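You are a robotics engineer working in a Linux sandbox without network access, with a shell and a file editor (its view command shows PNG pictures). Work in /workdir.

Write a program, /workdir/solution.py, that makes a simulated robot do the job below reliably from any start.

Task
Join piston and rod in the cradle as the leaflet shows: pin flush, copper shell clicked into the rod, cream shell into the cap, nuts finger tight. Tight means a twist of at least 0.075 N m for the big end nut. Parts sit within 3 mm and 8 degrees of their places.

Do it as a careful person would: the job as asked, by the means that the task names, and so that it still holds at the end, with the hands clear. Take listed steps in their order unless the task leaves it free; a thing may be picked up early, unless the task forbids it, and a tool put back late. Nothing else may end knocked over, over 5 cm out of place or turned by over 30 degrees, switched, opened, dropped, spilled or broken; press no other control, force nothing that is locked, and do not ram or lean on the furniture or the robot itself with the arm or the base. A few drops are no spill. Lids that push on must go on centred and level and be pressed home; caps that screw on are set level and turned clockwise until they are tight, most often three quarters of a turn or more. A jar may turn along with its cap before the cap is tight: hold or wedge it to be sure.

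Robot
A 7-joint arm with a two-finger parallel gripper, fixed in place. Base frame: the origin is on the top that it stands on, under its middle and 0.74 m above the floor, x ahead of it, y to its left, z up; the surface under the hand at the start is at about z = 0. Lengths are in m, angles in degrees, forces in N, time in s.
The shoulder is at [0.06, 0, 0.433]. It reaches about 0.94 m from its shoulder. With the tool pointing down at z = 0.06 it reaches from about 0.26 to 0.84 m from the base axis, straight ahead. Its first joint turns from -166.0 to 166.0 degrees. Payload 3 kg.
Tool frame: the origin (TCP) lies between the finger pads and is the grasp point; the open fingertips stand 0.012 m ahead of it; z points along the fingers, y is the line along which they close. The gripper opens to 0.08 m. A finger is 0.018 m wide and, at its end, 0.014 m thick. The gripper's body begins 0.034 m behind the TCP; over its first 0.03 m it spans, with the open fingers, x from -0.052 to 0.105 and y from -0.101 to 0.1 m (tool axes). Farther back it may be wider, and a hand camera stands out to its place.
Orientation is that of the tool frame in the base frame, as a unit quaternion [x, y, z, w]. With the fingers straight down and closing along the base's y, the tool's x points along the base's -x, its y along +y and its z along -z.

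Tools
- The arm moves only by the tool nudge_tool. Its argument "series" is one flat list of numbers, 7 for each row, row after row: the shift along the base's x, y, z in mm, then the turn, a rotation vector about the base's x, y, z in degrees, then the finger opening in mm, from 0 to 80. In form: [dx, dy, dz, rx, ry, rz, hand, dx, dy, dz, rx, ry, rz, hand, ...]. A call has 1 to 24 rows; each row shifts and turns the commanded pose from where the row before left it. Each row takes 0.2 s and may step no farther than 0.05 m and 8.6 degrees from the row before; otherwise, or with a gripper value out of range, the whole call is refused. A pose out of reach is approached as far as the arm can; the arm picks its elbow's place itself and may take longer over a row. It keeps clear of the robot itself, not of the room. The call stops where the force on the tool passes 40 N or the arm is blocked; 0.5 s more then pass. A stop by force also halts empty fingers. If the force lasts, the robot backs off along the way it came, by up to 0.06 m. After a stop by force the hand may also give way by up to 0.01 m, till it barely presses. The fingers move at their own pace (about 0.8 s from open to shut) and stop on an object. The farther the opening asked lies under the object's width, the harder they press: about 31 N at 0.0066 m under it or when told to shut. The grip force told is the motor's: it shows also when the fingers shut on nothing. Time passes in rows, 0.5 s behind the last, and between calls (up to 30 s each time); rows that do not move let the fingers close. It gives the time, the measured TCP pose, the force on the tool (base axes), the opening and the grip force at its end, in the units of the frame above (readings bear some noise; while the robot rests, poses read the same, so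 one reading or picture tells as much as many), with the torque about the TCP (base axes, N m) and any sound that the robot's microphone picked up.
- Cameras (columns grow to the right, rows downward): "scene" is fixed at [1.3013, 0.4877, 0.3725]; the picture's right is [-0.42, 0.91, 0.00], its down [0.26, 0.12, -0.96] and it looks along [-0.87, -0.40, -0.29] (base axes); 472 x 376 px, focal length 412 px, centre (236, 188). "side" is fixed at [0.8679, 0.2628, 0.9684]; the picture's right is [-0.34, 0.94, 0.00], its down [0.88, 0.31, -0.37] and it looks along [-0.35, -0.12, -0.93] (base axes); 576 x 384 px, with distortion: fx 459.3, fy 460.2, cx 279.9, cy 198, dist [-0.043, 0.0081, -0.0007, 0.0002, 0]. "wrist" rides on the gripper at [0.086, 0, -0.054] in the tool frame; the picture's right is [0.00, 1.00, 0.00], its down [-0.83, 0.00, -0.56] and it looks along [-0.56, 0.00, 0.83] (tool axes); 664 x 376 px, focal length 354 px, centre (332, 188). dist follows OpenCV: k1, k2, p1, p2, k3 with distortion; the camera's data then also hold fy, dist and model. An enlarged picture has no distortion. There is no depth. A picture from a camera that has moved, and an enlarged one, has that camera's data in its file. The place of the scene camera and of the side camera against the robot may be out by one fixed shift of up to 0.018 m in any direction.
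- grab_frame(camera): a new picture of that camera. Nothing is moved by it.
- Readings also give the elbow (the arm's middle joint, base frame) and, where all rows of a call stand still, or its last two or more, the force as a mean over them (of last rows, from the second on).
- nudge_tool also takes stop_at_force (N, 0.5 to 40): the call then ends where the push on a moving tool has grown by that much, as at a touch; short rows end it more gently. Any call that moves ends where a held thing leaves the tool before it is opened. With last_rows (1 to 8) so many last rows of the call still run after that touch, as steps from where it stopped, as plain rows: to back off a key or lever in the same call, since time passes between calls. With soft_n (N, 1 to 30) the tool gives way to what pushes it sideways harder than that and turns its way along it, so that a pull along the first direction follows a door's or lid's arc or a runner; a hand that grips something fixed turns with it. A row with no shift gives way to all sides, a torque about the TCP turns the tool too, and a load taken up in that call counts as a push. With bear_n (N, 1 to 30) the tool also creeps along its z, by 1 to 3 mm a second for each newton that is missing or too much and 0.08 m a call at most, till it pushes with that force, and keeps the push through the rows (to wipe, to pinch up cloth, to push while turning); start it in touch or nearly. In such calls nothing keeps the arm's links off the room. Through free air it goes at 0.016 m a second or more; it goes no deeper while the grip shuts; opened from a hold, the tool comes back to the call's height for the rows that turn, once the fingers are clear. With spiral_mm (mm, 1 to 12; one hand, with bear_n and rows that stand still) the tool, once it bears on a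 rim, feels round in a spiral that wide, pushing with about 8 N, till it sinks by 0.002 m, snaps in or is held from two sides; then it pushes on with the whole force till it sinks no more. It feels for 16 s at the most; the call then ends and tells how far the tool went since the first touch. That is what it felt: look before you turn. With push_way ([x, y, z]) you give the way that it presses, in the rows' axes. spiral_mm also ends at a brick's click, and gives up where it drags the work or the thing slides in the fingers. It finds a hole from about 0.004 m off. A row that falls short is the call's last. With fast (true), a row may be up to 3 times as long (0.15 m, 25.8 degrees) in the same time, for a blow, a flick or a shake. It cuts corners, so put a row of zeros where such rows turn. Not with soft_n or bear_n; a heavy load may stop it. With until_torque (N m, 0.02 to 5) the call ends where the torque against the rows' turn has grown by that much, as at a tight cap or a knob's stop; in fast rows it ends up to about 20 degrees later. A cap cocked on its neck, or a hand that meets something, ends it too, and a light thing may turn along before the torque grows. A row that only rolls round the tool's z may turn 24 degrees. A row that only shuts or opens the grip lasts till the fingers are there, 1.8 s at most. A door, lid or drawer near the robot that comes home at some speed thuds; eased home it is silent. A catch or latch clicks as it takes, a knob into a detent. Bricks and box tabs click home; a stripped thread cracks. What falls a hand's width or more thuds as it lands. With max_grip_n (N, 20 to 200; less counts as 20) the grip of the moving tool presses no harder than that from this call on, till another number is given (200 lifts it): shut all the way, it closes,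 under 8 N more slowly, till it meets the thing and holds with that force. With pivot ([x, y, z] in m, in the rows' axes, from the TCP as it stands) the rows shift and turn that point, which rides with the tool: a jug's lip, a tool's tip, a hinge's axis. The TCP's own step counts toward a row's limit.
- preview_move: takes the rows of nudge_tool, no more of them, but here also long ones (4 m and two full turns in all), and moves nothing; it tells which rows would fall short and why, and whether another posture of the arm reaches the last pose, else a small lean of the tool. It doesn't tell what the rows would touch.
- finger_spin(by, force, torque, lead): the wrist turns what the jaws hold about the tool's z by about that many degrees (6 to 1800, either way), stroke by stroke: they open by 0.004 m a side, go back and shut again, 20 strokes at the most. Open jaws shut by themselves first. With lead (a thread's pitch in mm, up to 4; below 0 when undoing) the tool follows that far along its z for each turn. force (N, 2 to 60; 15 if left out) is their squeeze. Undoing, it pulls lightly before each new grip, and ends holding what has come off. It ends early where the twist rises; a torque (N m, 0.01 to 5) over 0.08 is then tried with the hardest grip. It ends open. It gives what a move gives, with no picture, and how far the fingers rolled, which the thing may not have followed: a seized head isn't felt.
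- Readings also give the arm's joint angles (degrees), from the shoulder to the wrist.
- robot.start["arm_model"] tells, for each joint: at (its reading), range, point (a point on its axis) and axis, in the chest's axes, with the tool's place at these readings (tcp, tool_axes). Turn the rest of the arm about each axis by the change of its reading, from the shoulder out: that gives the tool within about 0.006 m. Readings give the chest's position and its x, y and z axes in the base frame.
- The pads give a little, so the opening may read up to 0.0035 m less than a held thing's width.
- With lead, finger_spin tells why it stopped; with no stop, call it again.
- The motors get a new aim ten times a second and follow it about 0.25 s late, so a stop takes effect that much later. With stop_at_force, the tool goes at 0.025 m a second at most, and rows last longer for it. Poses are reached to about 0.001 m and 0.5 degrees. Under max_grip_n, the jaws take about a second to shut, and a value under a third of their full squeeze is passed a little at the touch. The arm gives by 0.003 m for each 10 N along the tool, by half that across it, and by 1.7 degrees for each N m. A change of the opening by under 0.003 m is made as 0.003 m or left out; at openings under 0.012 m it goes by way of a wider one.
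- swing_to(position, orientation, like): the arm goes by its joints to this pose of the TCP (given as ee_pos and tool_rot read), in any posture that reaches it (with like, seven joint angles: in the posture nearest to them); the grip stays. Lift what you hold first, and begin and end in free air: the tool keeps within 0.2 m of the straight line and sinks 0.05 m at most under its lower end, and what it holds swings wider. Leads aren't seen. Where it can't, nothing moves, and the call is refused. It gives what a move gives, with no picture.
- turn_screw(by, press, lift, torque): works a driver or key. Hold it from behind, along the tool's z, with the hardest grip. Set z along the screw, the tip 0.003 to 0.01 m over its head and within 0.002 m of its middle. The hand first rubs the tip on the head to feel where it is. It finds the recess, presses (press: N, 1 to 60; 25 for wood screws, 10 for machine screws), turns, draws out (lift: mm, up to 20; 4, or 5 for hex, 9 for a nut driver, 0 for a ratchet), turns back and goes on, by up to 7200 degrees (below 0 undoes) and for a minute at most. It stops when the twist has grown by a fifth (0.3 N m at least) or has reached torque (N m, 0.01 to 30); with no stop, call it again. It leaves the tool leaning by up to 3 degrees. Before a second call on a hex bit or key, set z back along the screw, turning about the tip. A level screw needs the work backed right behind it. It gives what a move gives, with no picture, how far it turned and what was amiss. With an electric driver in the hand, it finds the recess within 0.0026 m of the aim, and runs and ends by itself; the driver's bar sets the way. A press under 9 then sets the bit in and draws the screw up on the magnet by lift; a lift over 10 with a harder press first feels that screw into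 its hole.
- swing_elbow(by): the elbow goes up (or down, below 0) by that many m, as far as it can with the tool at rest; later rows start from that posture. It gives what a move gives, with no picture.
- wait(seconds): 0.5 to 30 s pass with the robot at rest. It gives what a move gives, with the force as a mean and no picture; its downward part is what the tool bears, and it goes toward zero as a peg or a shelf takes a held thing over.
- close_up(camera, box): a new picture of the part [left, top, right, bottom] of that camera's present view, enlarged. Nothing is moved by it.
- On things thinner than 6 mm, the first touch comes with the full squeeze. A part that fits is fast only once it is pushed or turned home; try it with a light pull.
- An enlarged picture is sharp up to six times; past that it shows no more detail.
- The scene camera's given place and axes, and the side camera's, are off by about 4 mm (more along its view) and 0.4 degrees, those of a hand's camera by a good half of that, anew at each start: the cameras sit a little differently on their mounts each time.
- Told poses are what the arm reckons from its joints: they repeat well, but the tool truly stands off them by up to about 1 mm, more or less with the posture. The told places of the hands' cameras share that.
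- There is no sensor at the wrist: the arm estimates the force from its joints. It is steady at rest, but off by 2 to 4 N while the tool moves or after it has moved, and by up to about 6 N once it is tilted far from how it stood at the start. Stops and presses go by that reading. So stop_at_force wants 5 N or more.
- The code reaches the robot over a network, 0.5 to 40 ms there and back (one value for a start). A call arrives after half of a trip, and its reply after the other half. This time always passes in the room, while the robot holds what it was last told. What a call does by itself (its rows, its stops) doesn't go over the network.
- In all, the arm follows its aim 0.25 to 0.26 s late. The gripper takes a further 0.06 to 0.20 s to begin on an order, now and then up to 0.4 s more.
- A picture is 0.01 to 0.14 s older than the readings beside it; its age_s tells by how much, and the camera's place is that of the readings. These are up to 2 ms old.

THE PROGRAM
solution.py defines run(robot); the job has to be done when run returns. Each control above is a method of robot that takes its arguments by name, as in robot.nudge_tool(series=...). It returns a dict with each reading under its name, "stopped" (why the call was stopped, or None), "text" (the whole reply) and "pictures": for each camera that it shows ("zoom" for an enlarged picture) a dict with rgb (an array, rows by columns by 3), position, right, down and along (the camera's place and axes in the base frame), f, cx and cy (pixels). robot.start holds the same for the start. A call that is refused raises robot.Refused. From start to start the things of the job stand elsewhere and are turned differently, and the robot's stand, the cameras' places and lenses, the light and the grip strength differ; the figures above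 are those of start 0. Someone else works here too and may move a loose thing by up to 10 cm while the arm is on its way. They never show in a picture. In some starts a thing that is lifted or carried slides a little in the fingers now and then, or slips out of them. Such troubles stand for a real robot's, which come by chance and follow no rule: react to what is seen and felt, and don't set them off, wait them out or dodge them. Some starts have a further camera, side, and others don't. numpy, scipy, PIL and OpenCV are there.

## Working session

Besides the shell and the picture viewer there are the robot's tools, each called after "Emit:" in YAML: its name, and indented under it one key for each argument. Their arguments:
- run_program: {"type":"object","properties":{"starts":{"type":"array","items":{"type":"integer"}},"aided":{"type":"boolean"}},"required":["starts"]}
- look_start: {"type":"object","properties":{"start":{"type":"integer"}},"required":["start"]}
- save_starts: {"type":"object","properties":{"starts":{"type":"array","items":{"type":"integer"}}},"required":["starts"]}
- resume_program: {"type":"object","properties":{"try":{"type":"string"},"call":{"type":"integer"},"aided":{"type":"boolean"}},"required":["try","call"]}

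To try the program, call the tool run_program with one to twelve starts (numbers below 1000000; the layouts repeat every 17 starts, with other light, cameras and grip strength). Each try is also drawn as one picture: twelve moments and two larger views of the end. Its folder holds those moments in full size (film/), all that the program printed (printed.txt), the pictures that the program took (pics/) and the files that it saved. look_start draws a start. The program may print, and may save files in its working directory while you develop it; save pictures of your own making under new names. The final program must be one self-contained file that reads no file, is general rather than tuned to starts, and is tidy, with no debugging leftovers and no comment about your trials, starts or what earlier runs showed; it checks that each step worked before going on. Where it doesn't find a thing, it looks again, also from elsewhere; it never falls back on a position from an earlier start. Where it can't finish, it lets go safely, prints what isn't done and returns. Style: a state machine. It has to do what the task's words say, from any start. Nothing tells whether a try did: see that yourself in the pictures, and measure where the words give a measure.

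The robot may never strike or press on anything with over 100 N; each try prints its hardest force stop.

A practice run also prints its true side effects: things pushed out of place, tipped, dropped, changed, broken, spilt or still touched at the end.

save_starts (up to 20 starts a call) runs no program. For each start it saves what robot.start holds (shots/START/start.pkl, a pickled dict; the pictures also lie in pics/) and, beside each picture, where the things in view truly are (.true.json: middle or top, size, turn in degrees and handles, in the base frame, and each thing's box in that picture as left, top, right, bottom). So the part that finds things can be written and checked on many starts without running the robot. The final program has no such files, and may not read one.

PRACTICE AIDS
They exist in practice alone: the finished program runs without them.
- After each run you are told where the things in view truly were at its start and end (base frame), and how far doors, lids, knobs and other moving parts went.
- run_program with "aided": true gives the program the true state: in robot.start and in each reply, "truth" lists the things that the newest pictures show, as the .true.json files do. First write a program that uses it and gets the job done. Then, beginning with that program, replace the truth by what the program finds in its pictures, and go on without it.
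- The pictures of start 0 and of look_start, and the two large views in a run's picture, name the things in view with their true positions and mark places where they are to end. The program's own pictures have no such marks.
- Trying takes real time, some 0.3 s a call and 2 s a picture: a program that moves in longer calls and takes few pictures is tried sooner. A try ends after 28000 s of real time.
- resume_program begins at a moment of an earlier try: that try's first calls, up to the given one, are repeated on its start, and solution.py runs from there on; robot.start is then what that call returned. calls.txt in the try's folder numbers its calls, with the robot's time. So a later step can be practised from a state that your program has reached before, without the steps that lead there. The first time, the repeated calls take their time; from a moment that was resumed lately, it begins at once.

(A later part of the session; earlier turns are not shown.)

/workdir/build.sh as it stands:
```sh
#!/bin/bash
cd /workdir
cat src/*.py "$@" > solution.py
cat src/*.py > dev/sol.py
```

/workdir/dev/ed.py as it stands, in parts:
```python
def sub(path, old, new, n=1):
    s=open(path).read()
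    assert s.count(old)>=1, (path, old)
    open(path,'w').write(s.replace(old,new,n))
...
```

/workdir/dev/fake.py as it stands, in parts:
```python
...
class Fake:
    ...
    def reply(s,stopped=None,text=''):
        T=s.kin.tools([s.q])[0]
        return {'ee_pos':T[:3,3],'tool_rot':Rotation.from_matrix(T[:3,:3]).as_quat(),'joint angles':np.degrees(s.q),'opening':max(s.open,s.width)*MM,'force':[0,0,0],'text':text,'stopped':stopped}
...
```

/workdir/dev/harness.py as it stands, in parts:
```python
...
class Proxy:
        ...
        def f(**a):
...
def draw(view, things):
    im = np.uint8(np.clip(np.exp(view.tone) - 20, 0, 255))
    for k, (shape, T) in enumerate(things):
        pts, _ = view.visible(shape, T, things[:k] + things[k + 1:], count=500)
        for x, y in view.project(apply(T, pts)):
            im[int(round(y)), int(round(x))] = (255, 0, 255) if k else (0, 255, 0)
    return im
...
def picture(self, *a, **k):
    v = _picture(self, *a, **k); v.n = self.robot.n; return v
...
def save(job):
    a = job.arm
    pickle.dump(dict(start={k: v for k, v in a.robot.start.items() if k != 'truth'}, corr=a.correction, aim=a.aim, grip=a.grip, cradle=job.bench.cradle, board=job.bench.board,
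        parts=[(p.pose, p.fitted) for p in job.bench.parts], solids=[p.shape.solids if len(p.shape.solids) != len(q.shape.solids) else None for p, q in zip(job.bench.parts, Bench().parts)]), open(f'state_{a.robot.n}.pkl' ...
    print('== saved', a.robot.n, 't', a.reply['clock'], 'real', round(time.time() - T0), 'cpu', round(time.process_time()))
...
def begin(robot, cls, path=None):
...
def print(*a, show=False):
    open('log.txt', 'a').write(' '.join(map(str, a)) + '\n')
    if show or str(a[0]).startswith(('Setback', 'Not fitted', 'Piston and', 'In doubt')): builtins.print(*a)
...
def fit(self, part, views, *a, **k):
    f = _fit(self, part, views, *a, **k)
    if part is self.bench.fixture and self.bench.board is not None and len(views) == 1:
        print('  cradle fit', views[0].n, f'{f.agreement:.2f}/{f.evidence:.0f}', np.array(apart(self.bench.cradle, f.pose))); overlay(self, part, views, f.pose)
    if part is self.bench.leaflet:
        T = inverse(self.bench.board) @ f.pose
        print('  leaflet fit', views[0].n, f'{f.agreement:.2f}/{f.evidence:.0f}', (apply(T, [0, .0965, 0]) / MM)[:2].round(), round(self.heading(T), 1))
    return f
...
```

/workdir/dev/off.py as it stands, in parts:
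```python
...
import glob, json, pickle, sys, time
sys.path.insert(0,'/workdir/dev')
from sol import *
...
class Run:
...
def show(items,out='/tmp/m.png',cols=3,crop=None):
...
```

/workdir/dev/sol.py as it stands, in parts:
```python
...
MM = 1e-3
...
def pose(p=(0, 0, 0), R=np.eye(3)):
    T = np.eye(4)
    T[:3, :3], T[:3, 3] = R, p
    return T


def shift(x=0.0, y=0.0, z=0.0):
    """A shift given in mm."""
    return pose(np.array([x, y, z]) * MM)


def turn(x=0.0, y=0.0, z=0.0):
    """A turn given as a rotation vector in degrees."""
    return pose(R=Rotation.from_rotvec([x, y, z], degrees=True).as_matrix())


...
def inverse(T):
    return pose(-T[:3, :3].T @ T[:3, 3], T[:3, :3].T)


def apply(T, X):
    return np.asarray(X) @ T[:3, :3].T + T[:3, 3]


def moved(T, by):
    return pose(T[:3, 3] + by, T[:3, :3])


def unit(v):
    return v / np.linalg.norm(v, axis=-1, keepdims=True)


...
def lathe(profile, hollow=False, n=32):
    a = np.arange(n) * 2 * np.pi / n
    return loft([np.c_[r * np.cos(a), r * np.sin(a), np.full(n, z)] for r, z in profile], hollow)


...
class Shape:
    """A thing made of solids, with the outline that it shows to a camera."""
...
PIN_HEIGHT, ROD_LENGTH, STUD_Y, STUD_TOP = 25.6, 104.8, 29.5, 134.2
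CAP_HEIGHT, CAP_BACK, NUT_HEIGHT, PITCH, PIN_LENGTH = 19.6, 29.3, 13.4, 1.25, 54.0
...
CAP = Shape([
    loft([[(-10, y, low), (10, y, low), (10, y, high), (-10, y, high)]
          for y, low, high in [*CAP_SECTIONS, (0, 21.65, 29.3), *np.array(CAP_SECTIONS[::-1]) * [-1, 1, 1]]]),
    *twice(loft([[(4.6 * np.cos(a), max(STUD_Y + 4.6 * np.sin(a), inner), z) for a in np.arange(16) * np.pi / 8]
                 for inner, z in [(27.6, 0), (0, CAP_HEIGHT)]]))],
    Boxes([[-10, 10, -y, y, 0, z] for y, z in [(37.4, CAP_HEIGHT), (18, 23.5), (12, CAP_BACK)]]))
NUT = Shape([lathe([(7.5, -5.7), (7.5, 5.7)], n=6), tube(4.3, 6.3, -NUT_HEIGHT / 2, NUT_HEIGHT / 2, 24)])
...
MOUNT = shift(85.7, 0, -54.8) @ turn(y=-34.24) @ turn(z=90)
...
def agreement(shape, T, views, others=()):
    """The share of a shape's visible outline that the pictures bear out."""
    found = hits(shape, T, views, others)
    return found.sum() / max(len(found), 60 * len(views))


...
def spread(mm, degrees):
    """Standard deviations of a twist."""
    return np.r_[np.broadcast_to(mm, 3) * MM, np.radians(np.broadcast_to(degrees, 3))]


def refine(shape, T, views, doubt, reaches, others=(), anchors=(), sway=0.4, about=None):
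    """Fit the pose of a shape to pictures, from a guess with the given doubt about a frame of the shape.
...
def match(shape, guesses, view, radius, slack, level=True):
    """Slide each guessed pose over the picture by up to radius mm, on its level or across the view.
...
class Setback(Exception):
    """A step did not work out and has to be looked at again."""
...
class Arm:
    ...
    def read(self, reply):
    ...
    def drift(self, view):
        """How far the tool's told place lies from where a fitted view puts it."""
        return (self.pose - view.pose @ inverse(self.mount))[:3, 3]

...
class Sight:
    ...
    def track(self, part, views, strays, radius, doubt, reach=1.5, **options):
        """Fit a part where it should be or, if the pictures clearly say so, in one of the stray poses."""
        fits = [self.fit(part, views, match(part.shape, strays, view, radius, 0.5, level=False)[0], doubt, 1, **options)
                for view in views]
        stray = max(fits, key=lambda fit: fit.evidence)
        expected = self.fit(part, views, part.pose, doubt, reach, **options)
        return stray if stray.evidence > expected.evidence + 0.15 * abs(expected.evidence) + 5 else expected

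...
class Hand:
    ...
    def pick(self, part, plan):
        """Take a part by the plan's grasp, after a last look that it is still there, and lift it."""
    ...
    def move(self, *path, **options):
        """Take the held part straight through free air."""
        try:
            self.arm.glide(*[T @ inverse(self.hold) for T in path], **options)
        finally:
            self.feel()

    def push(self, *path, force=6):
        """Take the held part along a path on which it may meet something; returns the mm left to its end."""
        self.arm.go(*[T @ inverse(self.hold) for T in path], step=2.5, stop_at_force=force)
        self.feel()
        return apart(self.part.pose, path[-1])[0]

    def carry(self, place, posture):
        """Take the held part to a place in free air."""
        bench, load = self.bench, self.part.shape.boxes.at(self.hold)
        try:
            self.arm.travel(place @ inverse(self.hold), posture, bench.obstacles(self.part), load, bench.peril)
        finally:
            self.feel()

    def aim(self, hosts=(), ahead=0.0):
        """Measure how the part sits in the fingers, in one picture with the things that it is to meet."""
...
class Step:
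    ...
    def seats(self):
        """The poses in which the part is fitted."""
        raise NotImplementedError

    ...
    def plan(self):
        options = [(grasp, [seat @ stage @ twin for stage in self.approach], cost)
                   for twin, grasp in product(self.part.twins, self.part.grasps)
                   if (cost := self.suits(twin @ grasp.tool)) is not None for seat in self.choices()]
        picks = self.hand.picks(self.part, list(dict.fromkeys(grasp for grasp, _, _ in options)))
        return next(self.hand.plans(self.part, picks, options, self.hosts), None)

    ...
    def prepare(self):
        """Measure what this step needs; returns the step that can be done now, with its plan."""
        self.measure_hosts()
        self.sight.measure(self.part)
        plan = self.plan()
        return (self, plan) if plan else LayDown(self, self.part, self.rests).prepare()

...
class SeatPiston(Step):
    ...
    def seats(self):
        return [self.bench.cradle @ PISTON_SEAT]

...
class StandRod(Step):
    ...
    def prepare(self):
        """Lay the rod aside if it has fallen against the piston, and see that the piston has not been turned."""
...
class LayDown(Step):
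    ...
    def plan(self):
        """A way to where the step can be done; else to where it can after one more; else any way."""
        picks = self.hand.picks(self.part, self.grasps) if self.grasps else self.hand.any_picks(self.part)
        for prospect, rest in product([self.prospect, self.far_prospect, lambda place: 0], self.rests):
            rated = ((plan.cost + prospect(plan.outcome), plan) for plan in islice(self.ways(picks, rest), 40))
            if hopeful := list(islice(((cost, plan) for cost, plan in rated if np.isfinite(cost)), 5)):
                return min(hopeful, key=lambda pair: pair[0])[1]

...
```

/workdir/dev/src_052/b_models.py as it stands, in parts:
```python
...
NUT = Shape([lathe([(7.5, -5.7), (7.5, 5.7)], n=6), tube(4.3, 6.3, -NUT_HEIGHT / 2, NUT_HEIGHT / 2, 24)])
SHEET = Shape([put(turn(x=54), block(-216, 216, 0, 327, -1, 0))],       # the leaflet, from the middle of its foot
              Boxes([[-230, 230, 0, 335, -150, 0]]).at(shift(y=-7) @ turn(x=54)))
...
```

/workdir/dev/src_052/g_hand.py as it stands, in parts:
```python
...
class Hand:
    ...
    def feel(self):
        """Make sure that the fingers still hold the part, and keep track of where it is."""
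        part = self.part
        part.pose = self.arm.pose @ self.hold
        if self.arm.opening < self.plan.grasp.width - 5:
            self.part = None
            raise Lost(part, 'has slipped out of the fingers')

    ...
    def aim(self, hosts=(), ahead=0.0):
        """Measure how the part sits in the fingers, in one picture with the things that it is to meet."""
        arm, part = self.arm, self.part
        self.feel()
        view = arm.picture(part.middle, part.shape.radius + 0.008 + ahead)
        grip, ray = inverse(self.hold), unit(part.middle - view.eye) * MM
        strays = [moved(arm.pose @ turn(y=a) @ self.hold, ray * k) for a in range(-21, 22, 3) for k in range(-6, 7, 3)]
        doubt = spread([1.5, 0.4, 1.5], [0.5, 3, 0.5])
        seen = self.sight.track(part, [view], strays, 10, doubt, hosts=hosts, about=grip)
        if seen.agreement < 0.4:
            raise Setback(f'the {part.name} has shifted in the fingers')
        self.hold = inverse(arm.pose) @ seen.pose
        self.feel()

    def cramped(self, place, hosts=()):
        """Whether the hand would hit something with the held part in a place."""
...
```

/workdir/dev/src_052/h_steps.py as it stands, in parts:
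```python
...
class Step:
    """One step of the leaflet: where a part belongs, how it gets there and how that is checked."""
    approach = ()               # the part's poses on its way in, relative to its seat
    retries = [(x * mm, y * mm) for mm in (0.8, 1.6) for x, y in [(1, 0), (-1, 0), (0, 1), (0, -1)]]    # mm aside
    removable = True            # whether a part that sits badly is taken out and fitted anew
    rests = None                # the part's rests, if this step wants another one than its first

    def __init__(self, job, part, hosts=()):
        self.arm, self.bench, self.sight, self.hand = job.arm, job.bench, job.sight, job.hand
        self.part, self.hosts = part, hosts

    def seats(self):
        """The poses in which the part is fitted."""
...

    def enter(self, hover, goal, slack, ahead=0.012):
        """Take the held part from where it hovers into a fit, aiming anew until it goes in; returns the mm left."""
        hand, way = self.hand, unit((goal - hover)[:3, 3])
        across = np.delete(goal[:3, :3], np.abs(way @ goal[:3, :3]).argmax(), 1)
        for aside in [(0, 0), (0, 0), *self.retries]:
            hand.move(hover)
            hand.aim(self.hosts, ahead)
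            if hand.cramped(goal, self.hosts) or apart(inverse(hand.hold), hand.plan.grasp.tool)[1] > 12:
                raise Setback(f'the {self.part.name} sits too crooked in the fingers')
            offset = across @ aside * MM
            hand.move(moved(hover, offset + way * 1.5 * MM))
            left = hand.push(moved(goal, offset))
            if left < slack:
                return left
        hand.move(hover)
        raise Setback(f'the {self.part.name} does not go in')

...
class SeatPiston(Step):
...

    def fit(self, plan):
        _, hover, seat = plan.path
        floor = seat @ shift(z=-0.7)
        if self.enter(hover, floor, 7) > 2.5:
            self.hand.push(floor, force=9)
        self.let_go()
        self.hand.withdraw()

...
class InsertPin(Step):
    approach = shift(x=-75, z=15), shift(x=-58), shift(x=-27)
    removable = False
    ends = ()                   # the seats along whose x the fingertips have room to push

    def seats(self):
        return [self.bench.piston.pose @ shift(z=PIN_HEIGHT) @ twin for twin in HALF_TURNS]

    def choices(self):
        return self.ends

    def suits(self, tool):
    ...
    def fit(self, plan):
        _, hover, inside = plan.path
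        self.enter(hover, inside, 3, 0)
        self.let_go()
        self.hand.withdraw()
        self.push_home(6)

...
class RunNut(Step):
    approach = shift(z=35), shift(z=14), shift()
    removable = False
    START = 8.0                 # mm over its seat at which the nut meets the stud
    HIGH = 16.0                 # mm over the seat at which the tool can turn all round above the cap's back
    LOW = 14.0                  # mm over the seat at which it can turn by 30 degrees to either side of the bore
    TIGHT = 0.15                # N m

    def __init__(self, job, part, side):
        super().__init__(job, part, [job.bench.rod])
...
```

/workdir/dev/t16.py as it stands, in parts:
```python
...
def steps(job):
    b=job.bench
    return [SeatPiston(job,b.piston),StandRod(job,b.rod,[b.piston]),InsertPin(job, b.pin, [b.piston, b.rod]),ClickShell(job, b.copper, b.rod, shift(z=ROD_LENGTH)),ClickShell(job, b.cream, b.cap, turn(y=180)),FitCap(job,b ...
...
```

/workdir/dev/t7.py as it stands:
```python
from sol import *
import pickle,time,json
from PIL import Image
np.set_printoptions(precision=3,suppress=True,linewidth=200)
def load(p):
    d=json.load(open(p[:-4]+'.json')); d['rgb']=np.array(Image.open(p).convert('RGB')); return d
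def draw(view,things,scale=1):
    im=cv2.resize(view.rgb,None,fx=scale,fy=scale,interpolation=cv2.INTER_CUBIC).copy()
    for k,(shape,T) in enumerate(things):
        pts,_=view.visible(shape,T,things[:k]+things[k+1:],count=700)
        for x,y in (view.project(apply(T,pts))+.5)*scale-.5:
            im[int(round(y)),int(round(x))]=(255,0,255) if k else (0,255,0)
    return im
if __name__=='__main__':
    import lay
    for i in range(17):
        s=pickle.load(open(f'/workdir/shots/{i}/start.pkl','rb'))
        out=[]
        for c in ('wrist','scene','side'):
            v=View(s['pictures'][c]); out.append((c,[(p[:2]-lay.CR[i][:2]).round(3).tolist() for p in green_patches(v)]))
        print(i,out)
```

```bash
cd /workdir; grep -v "^grid\|^    " runs/053_start1027/log.txt | tail -32 | cut -c1-250; python3 - <<'E'
from PIL import Image
import numpy as np, glob
fs=sorted(glob.glob('runs/053_start1027/ov_*.jpg')); print([f[-8:-4] for f in fs])
ims=[np.array(Image.open(f'runs/053_start1027/ov_{n:04d}.jpg')) for n in (649,651,722,724)]+[np.array(Image.open(f)) for f in fs[-2:]]
Image.fromarray(np.vstack([np.hstack(ims[k:k+2]) for k in range(0,6,2)])).save('/tmp/m.png')
E
```

```text
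push second nut 3.37 0.4
  track rod [694] 0.61/33 moved [-0.02  0.46 -0.  ] [-0.42 -0.06  0.18] sway [-0.14  0.01  0.06]
  track rod [696] 0.61/38 moved [ 0.07  0.31 -0.33] [-0.79 -0.04  0.18] sway [-0.11  0.11  0.13]
  track second nut [698] 0.68/80 moved [-0.15 -0.11  0.21] [-0.08  0.33 -0.  ] sway [ 0.21 -0.06 -0.03]
 #700 nudge_tool [ 0.57 -0.54 -6.45  0.   -0.   -0.  ] g0 {'stop_at_force': 6} [422.5 272.5 231.2] F [-0.2, -0.7, 1.0] T [0.28, 0.0, -0.05] o12.2/28.0  stopped in row 3: FORCE's line, as far along as the tool got 
push second nut 3.26 0.7
  track rod [701] 0.54/25 moved [ 0.03  0.34 -0.  ] [-0.31 -0.05 -0.05] sway [-0.22 -0.1   0.04]
  track rod [703] 0.51/21 moved [ 0.03  0.42 -0.  ] [-0.39 -0.04  0.19] sway [-0.14 -0.05  0.04]
  track second nut [705] 0.69/81 moved [ 0.04 -0.07 -0.38] [-0.09 -0.12  0.  ] sway [ 0.12 -0.11 -0.08]
 #707 nudge_tool [ 0.57 -0.54 -6.45  0.   -0.   -0.  ] g0 {'stop_at_force': 6} [420.3 269.7 231.2] F [-0.9, -0.5, 0.5] T [0.3, -0.07, -0.08] o12.2/27.6  stopped in row 3: FORCE's line, as far along as the tool got 
push second nut 3.45 0.7
  track rod [708] 0.59/28 moved [ 0.09  0.41 -0.  ] [-0.37 -0.01  0.26] sway [-0.18 -0.01  0.06]
  track rod [710] 0.64/40 moved [ 0.34  0.05 -0.83] [-1.5  -0.05  0.33] sway [-0.19  0.14  0.18]
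  track second nut [712] 0.71/87 moved [-0.08  0.33 -0.05] [-0.19  0.22 -0.01] sway [ 0.04 -0.05 -0.08]
 #714 nudge_tool [ 0.57 -0.54 -6.45 -0.    0.    0.  ] g0 {'stop_at_force': 6} [421.  271.4 231.1] F [0.9, 0.7, 0.9] T [0.2, 0.03, -0.19] o12.2/28.1  stopped in row 3: FORCE's line, as far along as the tool got 
push second nut 3.58 0.6
  track rod [715] 0.65/37 moved [ 0.17  0.11 -0.67] [-1.24 -0.07  0.42] sway [-0.12  0.03  0.03]
  track rod [717] 0.58/31 moved [ 0.02  0.45 -0.  ] [-0.41 -0.04  0.4 ] sway [-0.14 -0.01  0.05]
  track second nut [719] 0.66/75 moved [-0.2   0.11 -0.13] [-0.07  0.12  0.01] sway [ 0.08 -0.03 -0.06]
 #721 nudge_tool [ 0.57 -0.54 -6.45 -0.   -0.    0.  ] g0 {'stop_at_force': 6} [420.6 272.  229.7] F [0.5, 0.7, 1.6] T [0.1, 0.03, 0.03] o12.2/27.8  stopped in row 3: FORCE's line, as far along as the tool got 
push second nut 2.43 0.5
  track rod [722] 0.65/37 moved [-0.19 -0.1  -0.  ] [ 0.09 -0.2  -0.41] sway [-0.23  0.09  0.16]
  track rod [724] 0.61/38 moved [ 0.24  0.27 -0.  ] [-0.25  0.07  0.1 ] sway [-0.2   0.02  0.09]
  track second nut [727] 0.67/80 moved [-1.01 -0.21  1.25] [0.01 0.05 0.02] sway [-0.02 -0.18 -0.02]
 #729 nudge_tool [ 0.57 -0.54 -6.45  0.   -0.   -0.  ] g0 {'stop_at_force': 6} [420.7 271.6 230.9] F [-0.1, 0.4, 1.9] T [0.1, 0.0, -0.03] o0.0/21.7  stopped in row 3: the held thing left the tool; the commanded pose is now the measured one 
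Traceback (most recent call last):
  File "solution.py", line 2496, in run
  File "solution.py", line 2454, in new
  File "solution.py", line 1579, in push
  File "solution.py", line 1567, in feel
<run_path>.Lost: the second nut has slipped out of the fingers

['0611', '0614', '0616', '0618', '0621', '0642', '0644', '0646', '0649', '0651', '0653', '0656', '0658', '0661', '0664', '0667', '0669', '0672', '0674', '0676', '0680', '0682', '0684', '0687', '0689', '0691', '0694', '0696', '0698', '0701', '0703', '0705', '0708', '0710', '0712', '0715', '0717', '0719', '0722', '0724', '0727']
```

View /tmp/m.png

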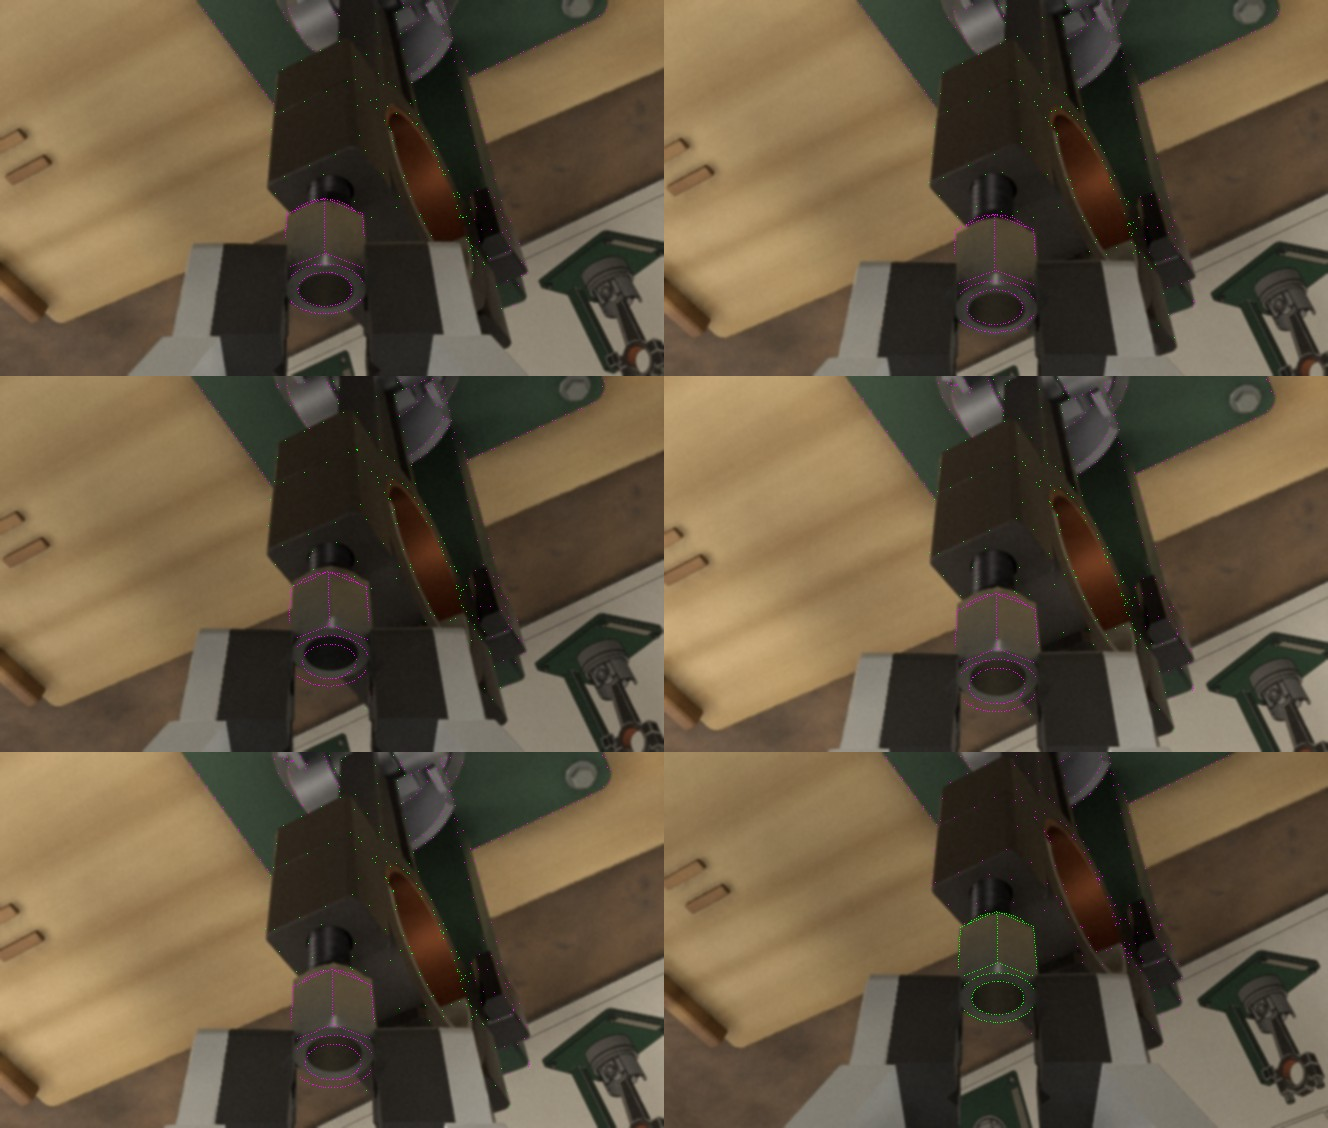

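```bash
cd /workdir; ./build.sh dev/harness.py; sed -n 95,252p src/a_geometry.py; ls -d runs/*/pics | wc -l; ls runs/*/log.txt | cut -d/ -f2 | cut -d_ -f1 | uniq -c | tr '\n' ' '; for r in 035 037 039 040 041 044 048 049 050 051 052; do echo $r $(ls runs/${r}_*/pics 2>/dev/null | wc -l); done
```

```text
        return Boxes.of(self.frames, self.half + by * MM)

    def __add__(self, other):
        return Boxes.of(np.concatenate([self.frames, other.frames]), np.concatenate([self.half, other.half]))

    def gap(self, poses, other):
        """For each pose of these boxes, how far (mm, at least) they stay from all the other boxes."""
        return self.gaps(poses, other).min(1, initial=1000)

    def gaps(self, poses, other):
        """For each pose of these boxes, how far they stay from each of the other boxes."""
        poses = np.reshape(poses, (-1, 1, 4, 4))
        if len(poses) > 200:
            return np.vstack([self.gaps(half, other) for half in np.array_split(poses, 2)])
        frames = poses @ self.frames
        back = other.frames[:, :3, :3].transpose(0, 2, 1)
        R = back @ frames[:, :, None, :3, :3]
        t = (back @ (frames[:, :, None, :3, 3] - other.frames[:, :3, 3])[..., None])[..., 0]
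        a, b = np.broadcast_to(self.half[:, None], t.shape), np.broadcast_to(other.half, t.shape)
        gaps = (np.abs(t) - b - (np.abs(R) @ a[..., None])[..., 0]).max(-1)
        near = gaps < 0.04
        R, t, a, b = R[near], t[near], a[near], b[near]
        own = R.transpose(0, 2, 1)
        axes = np.concatenate([own] + [np.cross(own, e) for e in np.eye(3)], 1)
        length = np.linalg.norm(axes, axis=2)
        reach = np.abs(axes @ R) @ a[..., None] + np.abs(axes) @ b[..., None]
        along = (np.abs(axes @ t[..., None]) - reach)[..., 0] / np.maximum(length, 1e-3)
        gaps[near] = np.maximum(gaps[near], np.where(length > 1e-3, along, -1).max(1))
        return gaps.min(1, initial=1.0) / MM

    def block(self, eye, points):
        """Which of the points a box hides from the eye."""
        if len(points) > 4000:
            return np.concatenate([self.block(eye, half) for half in np.array_split(points, 2)])
        axes = self.frames[:, :3, :3]
        origin = ((eye - self.frames[:, None, :3, 3]) @ axes)
        way = (points - eye) @ axes + 1e-12
        low, high = (-self.half[:, None] - origin) / way, (self.half[:, None] - origin) / way
        enter, leave = np.minimum(low, high).max(2), np.maximum(low, high).min(2)
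        return ((enter < leave) & (enter < 1) & (leave > 0)).any(0)


def loft(rings, hollow=False):
    """A solid through rings of points; a hollow one leads from the last ring back to the first."""
    rings = np.asarray(rings, float)
    k, n = rings.shape[:2]
    faces = [[i * n + j, i * n + (j + 1) % n, (i + 1) % k * n + (j + 1) % n, (i + 1) % k * n + j]
             for i in range(k if hollow else k - 1) for j in range(n)]
    if not hollow:
        faces += [list(range(n))[::-1], list(range((k - 1) * n, k * n))]
    return rings.reshape(-1, 3) * MM, faces


def prism(outline, z0, z1):
    return loft([[(x, y, z) for x, y in outline] for z in (z0, z1)])


def block(x0, x1, y0, y1, z0, z1):
    return prism([(x0, y0), (x1, y0), (x1, y1), (x0, y1)], z0, z1)


def lathe(profile, hollow=False, n=32):
    a = np.arange(n) * 2 * np.pi / n
    return loft([np.c_[r * np.cos(a), r * np.sin(a), np.full(n, z)] for r, z in profile], hollow)


def tube(r0, r1, z0, z1, n=32):
    return lathe([(r0, z0), (r1, z0), (r1, z1), (r0, z1)], True, n)


def arc(r0, r1, z0, z1, start, end, n=17):
    section = [(r0, z0), (r1, z0), (r1, z1), (r0, z1)]
    return loft([[(r * np.cos(a), r * np.sin(a), z) for r, z in section]
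                 for a in np.radians(np.linspace(start, end, n))])


def rounded_square(half, radius):
    corners = enumerate([(1, 1), (-1, 1), (-1, -1), (1, -1)])
    return [(sx * (half - radius) + radius * np.cos(a), sy * (half - radius) + radius * np.sin(a))
            for q, (sx, sy) in corners for a in np.linspace(q, q + 1, 4) * np.pi / 2]


def put(T, solid):
    return apply(T, solid[0]), solid[1]


def twice(*solids):
    """The solids and their copies, turned half round about z."""
    return [put(turn(z=a), solid) for solid in solids for a in (0, 180)]


class Shape:
    """A thing made of solids, with the outline that it shows to a camera."""

    def __init__(self, solids, boxes=None):
        self.solids = solids
        triangles, edges, normals, first = [], [], [], 0
        for corners, faces in solids:
            areas = np.array([np.cross(corners[f], corners[np.roll(f, -1)]).sum(0) for f in faces])
            outward = int(np.sign(sum(n @ corners[f[0]] for n, f in zip(areas, faces))))
            sides = {}
            for normal, face in zip(outward * unit(areas), faces):
                face = [first + i for i in face]
                triangles += [[face[0], *face[i:i + 2]][::outward] for i in range(1, len(face) - 1)]
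                for ends in zip(face, face[1:] + face[:1]):
                    sides.setdefault(tuple(sorted(ends)), []).append(normal)
            edges += sides
            normals += sides.values()
            first += len(corners)
        self.corners = np.vstack([corners for corners, _ in solids])
        self.triangles, self.edges = self.corners[np.array(triangles)], self.corners[np.array(edges)]
        self.normals = np.array(normals)
        self.sharp = (self.normals[:, 0] * self.normals[:, 1]).sum(1) < 0.8
        self.boxes = boxes or Boxes([np.c_[corners.min(0), corners.max(0)] / MM for corners, _ in solids])
        self.hull = self.corners[ConvexHull(self.corners).vertices]
        self.middle = (self.corners.min(0) + self.corners.max(0)) / 2
        self.radius = np.linalg.norm(self.corners - self.middle, axis=1).max()
        self.girth = self.lines(self.middle + 0.2)[2].sum()
        self.sketches = {}

    def joined(self, other, T):
        return Shape(self.solids + [put(T, solid) for solid in other.solids], self.boxes + other.boxes.at(T))

    def hides(self, eye, points):
        """Which of the points lie behind or inside this shape, seen from the eye."""
        a, b, c = (self.triangles - eye).transpose(1, 0, 2)
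        normal = np.cross(b - a, c - a)
        height = (normal * a).sum(1)
        a, b, c, normal, height = (v[height < 0].astype(np.float32) for v in (a, b, c, normal, height))
        rays = (points - eye - 0.3 * MM * unit(points - eye)).astype(np.float32)
        hit = rays @ normal.T < height
        for p, q in ((a, b), (b, c), (c, a)):
            hit &= rays @ np.cross(p, q).T <= 0
        return hit.any(1)

    def lines(self, eye, creases=True):
        """The ends of the rims and creases that face the eye, and their lengths as it sees them."""
        front = np.einsum('eij,ej->ei', self.normals, eye - self.edges[:, 0]) > 0
        shown = (front[:, 0] != front[:, 1]) | (creases & self.sharp & front.any(1))
        start, end = self.edges[shown].transpose(1, 0, 2)
        return start, end, np.linalg.norm(np.cross(end - start, unit(start - eye)), axis=1) + 1e-9

    def outline(self, eye, count, creases=True):
        """Evenly spaced points, about count in all, on the lines that the eye sees, and the lines' directions there."""
        start, end, lengths = self.lines(eye, creases)
        total = np.cumsum(lengths)
        marks = np.arange(0, total[-1], (self.girth if creases else total[-1]) / count)
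        k = np.searchsorted(total, marks).clip(0, len(total) - 1)
        points = end[k] + ((total[k] - marks) / lengths[k])[:, None] * (start[k] - end[k])
        seen = ~self.hides(eye, points)
        return points[seen], unit(end - start)[k[seen]]

    def sketch(self, eye):
        """A coarse outline, shared by nearby places of the eye."""
        key = tuple(np.round(unit(eye - self.middle) * 7))
        if key not in self.sketches:
            self.sketches[key] = self.outline(self.middle + unit(np.array(key)) * 0.25, 200)
        return self.sketches[key]
133
      6 023       6 024       4 025       4 026      12 027       8 028       8 029       8 030       8 031       5 035       6 036       7 037       8 039       8 040       8 041       6 044       8 047       8 048       8 049       8 050       8 051       8 052       1 053 035 1895
037 3339
039 3841
040 4185
041 3651
044 1833
048 7599
049 8081
050 5887
051 6397
052 4139
```

```bash
cd /workdir; cat > dev/r_nutgrid.py <<'E'

STUD = Shape([lathe([(3.7, -19), (3.7, 8.8), (2.7, 9.8)])])
def stud_fit(job, step):
    b, arm = job.bench, job.arm
    base = step.seats()[0] @ shift(z=-NUT_HEIGHT / 2)
    view = arm.picture((apply(base, [0, 0, 0.005]) + step.part.middle) / 2, 0.018)
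    others = [(CAP, b.rod.pose @ shift(z=ROD_LENGTH)), (NUT, step.part.pose)]
    T = refine(STUD, base, [view], spread([2, 2, 0.01], 0.01), (1.5, 1, 0.7, 0.4, 0.25), others, sway=0)
    N = job.sight.fit(step.part, [view], step.part.pose, spread([1.5, 1.5, 0.01], 0.5), sway=0)
    Image.fromarray(draw(view, [(STUD, T), (NUT, N.pose), others[0]])).save(f'ov_{view.n:04d}.jpg', quality=90)
    s, n = (inverse(base) @ T)[:3, 3] / MM, base[:3, :3].T @ (N.pose - step.part.pose)[:3, 3] / MM
    print('   stud', view.n, f'{agreement(STUD, T, [view], others):.2f}', s[:2], 'nut', n[:2], 'drift', base[:3, :3].T @ arm.drift(view) / MM, 'hold', job.hand.hold[:3, 3] / MM, show=True)
def run(robot):
    try:
        job = begin(robot, Dev, '052_start1027/state_607.pkl')
        step = job.steps[-1]
        job.task, job.plan = step.prepare(); job.hand.pick(step.part, job.plan)
        print('hold', job.hand.hold[:3, 3] / MM, show=True)
        job.hand.carry(job.plan.path[0], job.plan.place_posture); job.hand.aim()
        hand, hover, seat = job.hand, job.plan.path[1], step.seats()[0]
        goal = moved(job.plan.path[2], seat[:3, 2] * 6 * MM); way = -seat[:3, 2]
        high = moved(hover, -way * 9 * MM)
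        for x, y in [(0, 0), (0, 1), (0, 0.5), (0, 1.5), (0, 2), (-1, 1), (1, 1), (-2, 1), (2, 1), (0, 2.5), (0, 3), (0, 3.5)]:
            offset = seat[:3, :2] @ [x, y] * MM
            hand.move(high); stud_fit(job, step)
            hand.move(moved(hover, offset + way * 1.5 * MM))
            before = (inverse(seat) @ step.part.pose)[:3, 3] / MM
            left = hand.push(moved(goal, offset))
            print('grid', x, y, 'left', round(left, 2), 'from', before, 'at', (inverse(seat) @ step.part.pose)[:3, 3] / MM, bool(job.arm.reply['stopped']), show=True)
            job.arm.picture(step.part.middle, 0.025)
            hand.move(moved(hover, offset))
    except Exception: print(traceback.format_exc()[-200:], show=True)
E
./build.sh dev/harness.py dev/r_nutgrid.py
```

```text
(no output)
```

Emit:
resume_program:
  try: "052_start1027"
  call: 607

```text
start 1027: the program ran to its end; ended at 1090 s after 91 calls; force stops 0; side effects: none; picture: runs/054_start1027/film.png
truly, at the start (base frame, m): slipper piston middle [0.273, 0.211, 0.036], turned -168.0 degrees; forged rod middle [0.344, 0.068, 0.022], turned -52.0 degrees; bright piston pin middle [0.569, 0.449, 0.02], turned -41.0 degrees; big end cap middle [0.496, 0.182, 0.027], turned 169.0 degrees; copper rod shell middle [0.506, 0.373, 0.023], turned 141.0 degrees; cream cap shell middle [0.443, 0.435, 0.023], turned 18.0 degrees; big end nut middle [0.755, 0.339, 0.007], turned 176.0 degrees; big end nut middle [0.523, 0.1, 0.007], turned 127.0 degrees; piston job board middle [0.428, 0.265, 0.012], turned 45.0 degrees; piston cradle middle [0.414, 0.279, 0.089], turned 45.0 degrees
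truly, at the end (base frame, m): slipper piston middle [0.414, 0.279, 0.069], turned -136.0 degrees; forged rod middle [0.409, 0.284, 0.132], turned 45.0 degrees; bright piston pin middle [0.414, 0.278, 0.071], turned 134.0 degrees; big end cap middle [0.404, 0.289, 0.19], turned -136.0 degrees; copper rod shell middle [0.406, 0.287, 0.165], turned -134.0 degrees; cream cap shell middle [0.404, 0.289, 0.186], turned -136.0 degrees; big end nut middle [0.383, 0.311, 0.198], turned 134.0 degrees; big end nut middle [0.424, 0.27, 0.213], turned -168.0 degrees; piston cradle middle [0.414, 0.279, 0.089], turned 45.0 degrees; piston job board middle [0.428, 0.265, 0.012], turned 45.0 degrees; piston leaflet middle [0.241, 0.549, 0.133], turned 52.0 degrees
hold [-0.17  0.   14.19]
   stud 644 0.62 [1.26 1.65] nut [-0.08  0.18] drift [ 0.14  0.23 -0.35] hold [-0.61 -0.16 14.39]
grid 0 0 left 2.33 from [-0.11  0.05 12.53] at [ 0.51 -0.95  8.07] False
   stud 650 0.61 [1.51 1.42] nut [-0.23 -0.76] drift [-0.02  0.46 -0.04] hold [-0.61 -0.16 14.39]
grid 0 1 left 4.05 from [ 0.24  1.28 12.47] at [0.71 0.64 9.97] True
   stud 657 0.63 [0.82 0.2 ] nut [-1.75 -3.27] drift [ 0.13  0.4  -0.09] hold [-0.61 -0.16 14.39]
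grid 0 0.5 left 6.55 from [-0.18 -0.17 12.4 ] at [ 0.48 -0.09 12.5 ] True
   stud 664 0.48 [1.06 0.5 ] nut [-1.6  -2.65] drift [ 0.14 -0.   -0.23] hold [-0.61 -0.16 14.39]
grid 0 1.5 left 6.39 from [-0.21  0.97 12.43] at [ 0.01  1.39 12.38] True
   stud 670 0.51 [0.98 0.51] nut [-1.72 -2.75] drift [ 0.34  0.28 -0.16] hold [-0.61 -0.16 14.39]
grid 0 2 left 5.85 from [ 0.04  1.78 12.33] at [ 0.57  1.75 11.82] True
   stud 676 0.54 [ 0.32 -0.21] nut [-0.63  0.07] drift [ 0.16  0.31 -0.25] hold [-0.61 -0.16 14.39]
grid -1 1 left 7.07 from [-0.76  0.83 13.43] at [-0.85  1.13 13.07] True
   stud 684 0.55 [0.65 0.19] nut [-1.8  -3.31] drift [ 0.1   0.44 -0.24] hold [-0.61 -0.16 14.39]
grid 1 1 left 6.69 from [ 1.17  0.46 13.17] at [ 1.03  1.38 12.68] True
   stud 691 0.54 [0.55 0.39] nut [-0.46 -0.21] drift [0.23 0.48 0.12] hold [-0.61 -0.16 14.39]
grid -2 1 left 7.13 from [-1.69  1.06 13.07] at [-1.44  1.35 13.1 ] True
   stud 697 0.53 [0.81 0.72] nut [-1.9  -3.16] drift [ 0.2   0.28 -0.2 ] hold [-0.61 -0.16 14.39]
 in move
    self.feel()
    ~~~~~~~~~^^
  File "solution.py", line 1567, in feel
    raise Lost(part, 'has slipped out of the fingers')
<run_path>.Lost: the second nut has slipped out of the fingers
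```

```bash
cd /workdir; grep -n "track rod" runs/054_start1027/log.txt; python3 - <<'E'
from PIL import Image
import numpy as np, glob
fs=sorted(glob.glob('runs/054_start1027/ov_*.jpg')); print([f[-8:-4] for f in fs])
ims=[np.array(Image.open(f)) for f in fs[:2]]+[np.array(Image.open(f'runs/054_start1027/ov_{n:04d}.jpg')) for n in (644,650,657,664)]
ims=[np.uint8(255*(i/255)**0.7) for i in ims]
Image.fromarray(np.vstack([np.hstack(ims[k:k+2]) for k in range(0,6,2)])).save('/tmp/m.png')
E
```

```text
1:  track rod [611, 614] 0.66/129 moved [ 0.45 -0.38  0.03] [ 0.33 -0.18 -0.49] sway [ 0.03 -0.28  0.07]
['0611', '0614', '0616', '0618', '0621', '0642', '0644', '0650', '0657', '0664', '0670', '0676', '0684', '0691', '0697']
```

View /tmp/m.png

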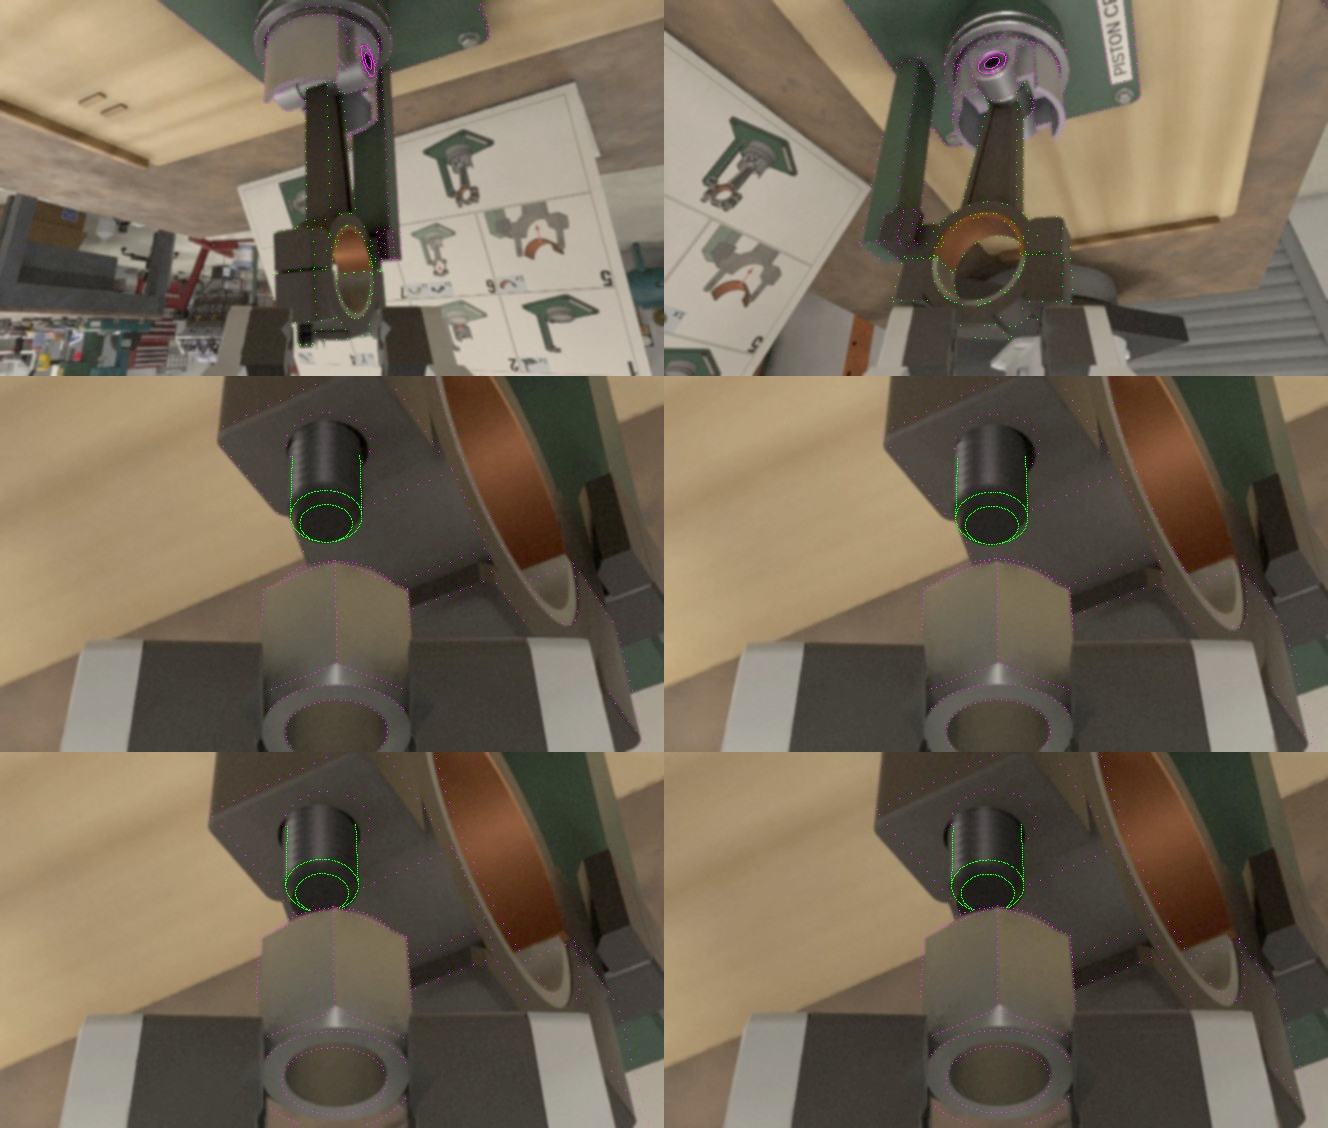

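```bash
cd /workdir/dev; cat > /tmp/e.py <<'E'
import sys; sys.path.insert(0,'/workdir/dev')
from ed import sub
S='/workdir/src/'
sub(S+'b_models.py', "SHEET = Shape(", "STUD = Shape([lathe([(3.7, -4.7), (3.7, 2.1), (2.7, 3.1)])])           # a stud's end, in the frame of a seated nut\nSHEET = Shape(")
sub(S+'g_hand.py', '''        """Measure how the part sits in the fingers, in one picture with the things that it is to meet."""''',
 '''        """Measure how the part sits in the fingers, in one picture with what it is to meet; returns the view."""''')
sub(S+'g_hand.py', '''        self.hold = inverse(arm.pose) @ seen.pose
        self.feel()
''', '''        self.hold = inverse(arm.pose) @ seen.pose
        self.feel()
        return view
''')
sub(S+'h_steps.py', '''    def enter(self, hover, goal, slack, ahead=0.012):
''', '''    def aim(self):
        self.hand.aim(self.hosts, self.ahead)

    def enter(self, hover, goal, slack):
''')
sub(S+'h_steps.py', '''        hand, way = self.hand, unit((goal - hover)[:3, 3])
''', '''        hand, way, planned = self.hand, unit((goal - hover)[:3, 3]), self.seats()[0]
''')
sub(S+'h_steps.py', "            hand.aim(self.hosts, ahead)\n", "            self.aim()\n")
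sub(S+'h_steps.py', "offset = across @ aside * MM\n", "offset = across @ aside * MM + (self.seats()[0] - planned)[:3, 3]\n")
sub(S+'h_steps.py', '''    removable = True            # whether''', '''    ahead = 0.012               # how much of the way ahead the aiming picture has to show
    removable = True            # whether''')
sub(S+'h_steps.py', '''    removable = False
    ends = () ''', '''    ahead = 0
    removable = False
    ends = () ''')
sub(S+'h_steps.py', "self.enter(hover, inside, 3, 0)", "self.enter(hover, inside, 3)")
sub(S+'h_steps.py', "approach = shift(z=35), shift(z=14), shift()", "approach = shift(z=35), shift(z=22), shift()")
sub(S+'h_steps.py', '''    def fit(self, plan):
        self.enter(plan.path[1], moved(plan.path[2], self.seats()[0][:3, 2] * (self.START - 2) * MM), 2.9, 0.015)
''', '''    def aim(self):
        """Measure the stud itself in one picture with the nut: a push beside it would tip the rod."""
        view, seat, nut = self.hand.aim(ahead=0.006), self.seats()[0], [(NUT, self.part.pose)]
        guess = match(STUD, [seat], view, 5, 0.25)[0]
        stud = refine(STUD, guess, [view], spread([2, 2, 0.1], 0.1), (0.4, 0.25), anchors=nut)
        if agreement(STUD, stud, [view], nut) < 0.45:
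            raise Setback(f'the stud of the {self.part.name} is not where it was')
        self.bench.rod.pose = moved(self.bench.rod.pose, (stud - seat)[:3, 3])

    def fit(self, plan):
        self.enter(plan.path[1], moved(plan.path[2], self.seats()[0][:3, 2] * (self.START - 2) * MM), 2.4)
''')
E
python3 /tmp/e.py; cd ..; ./build.sh dev/harness.py; cd dev; cat > t_stud.py <<'E'
from off import *
R=Run('054_start1027'if 0 else '052_start1027',607)
import glob,json
d='/workdir/runs/054_start1027'
print(sorted(glob.glob(d+'/pics/*.png'))[:30]); print(open(d+'/calls.txt').read()[-600:])
E
python3 t_stud.py
```

```text
['/workdir/runs/054_start1027/pics/667_zoom.png', '/workdir/runs/054_start1027/pics/670_zoom.png', '/workdir/runs/054_start1027/pics/672_zoom.png', '/workdir/runs/054_start1027/pics/674_zoom.png', '/workdir/runs/054_start1027/pics/677_zoom.png', '/workdir/runs/054_start1027/pics/698_zoom.png', '/workdir/runs/054_start1027/pics/700_zoom.png', '/workdir/runs/054_start1027/pics/703_zoom.png', '/workdir/runs/054_start1027/pics/706_zoom.png', '/workdir/runs/054_start1027/pics/709_zoom.png', '/workdir/runs/054_start1027/pics/714_zoom.png', '/workdir/runs/054_start1027/pics/718_zoom.png', '/workdir/runs/054_start1027/pics/721_zoom.png', '/workdir/runs/054_start1027/pics/724_zoom.png', '/workdir/runs/054_start1027/pics/727_zoom.png', '/workdir/runs/054_start1027/pics/730_zoom.png', '/workdir/runs/054_start1027/pics/733_zoom.png', '/workdir/runs/054_start1027/pics/737_zoom.png', '/workdir/runs/054_start1027/pics/741_zoom.png', '/workdir/runs/054_start1027/pics/745_zoom.png', '/workdir/runs/054_start1027/pics/748_zoom.png', '/workdir/runs/054_start1027/pics/751_zoom.png', '/workdir/runs/054_start1027/pics/754_zoom.png']
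.7 s close_up
674 1075.5 s nudge_tool
675 1076.3 s nudge_tool
676 1076.3 s close_up
677 1077.2 s nudge_tool
678 1077.9 s nudge_tool
679 1079.1 s nudge_tool
680 1079.1 s close_up
681 1080.1 s nudge_tool
682 1080.8 s nudge_tool
683 1081.6 s nudge_tool
684 1081.6 s close_up
685 1082.5 s nudge_tool
686 1083.2 s nudge_tool
687 1084.3 s nudge_tool
688 1084.4 s close_up
689 1085.2 s nudge_tool
690 1085.9 s nudge_tool
691 1085.9 s close_up
692 1086.8 s nudge_tool
693 1087.8 s nudge_tool
694 1087.9 s close_up
695 1088.7 s nudge_tool
696 1089.4 s nudge_tool
697 1089.5 s close_up
698 1090.3 s nudge_tool
```

```bash
cd /workdir/dev; cat > t_stud.py <<'E'
from off import *
R=Run('052_start1027',607)
d='/workdir/runs/054_start1027'
calls=[int(l.split()[0]) for l in open(d+'/calls.txt') if l.split()[-1] in ('close_up','grab_frame') and int(l.split()[0])>607]
R.files=dict(zip(calls,sorted(glob.glob(d+'/pics/*.png'))))
b=R.bench
seat=b.rod.pose@shift(y=-STUD_Y,z=ROD_LENGTH+CAP_HEIGHT+NUT_HEIGHT/2)
items=[]
for n in (644,650,657,664,670,676,684,691,697):
    v=R.view(n,12)
    tool=v.pose@inverse(MOUNT@R.st['corr'])
    nut=b.nuts[1]; nut.pose=tool@shift(z=14.3)@turn(y=180)
    grip=inverse(inverse(tool)@nut.pose); ray=unit(nut.middle-v.eye)*MM; hold=inverse(tool)@nut.pose
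    strays=[moved(tool@turn(y=a)@hold,ray*k) for a in range(-21,22,3) for k in range(-6,7,3)]
    f=R.sight.track(nut,[v],strays,10,spread([1.5,.4,1.5],[.5,3,.5]),about=grip)
    anchors=[(NUT,f.pose)]
    g=match(STUD,[seat],v,5,0.25)[0]
    T=refine(STUD,g,[v],spread([2,2,.1],.1),(.4,.25),anchors=anchors)
    far=match(STUD,[seat@shift(y=-14)],v,5,.25)[0]; F=refine(STUD,far,[v],spread([2,2,.1],.1),(.4,.25),anchors=anchors)
    print(n,f'{f.agreement:.2f}',(inverse(tool)@f.pose)[:3,3]/MM,'guess',(inverse(seat)@g)[:3,3]/MM,'stud',(inverse(seat)@T)[:3,3]/MM,f'{agreement(STUD,T,[v],anchors):.2f} false {agreement(STUD,F,[v],anchors):.2f}')
    items.append((v,[(STUD,T),*anchors]))
show(items[:6],cols=2)
E
python3 t_stud.py
```

```text
644 0.65 [-0.62 -0.01 14.29] guess [-0.49 -2.06 -0.26] stud [-0.58 -2.16 -0.26] 0.55 false 0.30
650 0.64 [-0.72 -0.04 14.66] guess [-0.17 -1.92 -0.24] stud [-0.01 -1.91 -0.24] 0.59 false 0.27
657 0.81 [ 0.23 -0.04 16.77] guess [ 0.79 -0.71 -0.09] stud [ 0.87 -0.4  -0.08] 0.57 false 0.30
664 0.73 [ 0.11 -0.06 16.74] guess [ 0.52 -1.15 -0.15] stud [ 0.52 -1.19 -0.15] 0.59 false 0.36
670 0.73 [-0.02 -0.06 16.73] guess [ 0.39 -1.37 -0.17] stud [ 0.36 -1.32 -0.18] 0.57 false 0.31
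676 0.58 [-0.36  0.5  18.54] guess [ 0.39 -1.37 -0.17] stud [ 0.14 -1.23 -0.17] 0.59 false 0.26
684 0.76 [ 0.5  -0.02 16.86] guess [-0.05 -1.71 -0.22] stud [-0.01 -1.68 -0.22] 0.62 false 0.25
691 0.77 [ 0.5   0.01 16.79] guess [-0.37 -1.83 -0.23] stud [-0.27 -1.79 -0.23] 0.55 false 0.31
697 0.76 [ 0.46 -0.03 16.85] guess [-0.24 -1.62 -0.2 ] stud [-0.05 -1.48 -0.2 ] 0.53 false 0.31
```

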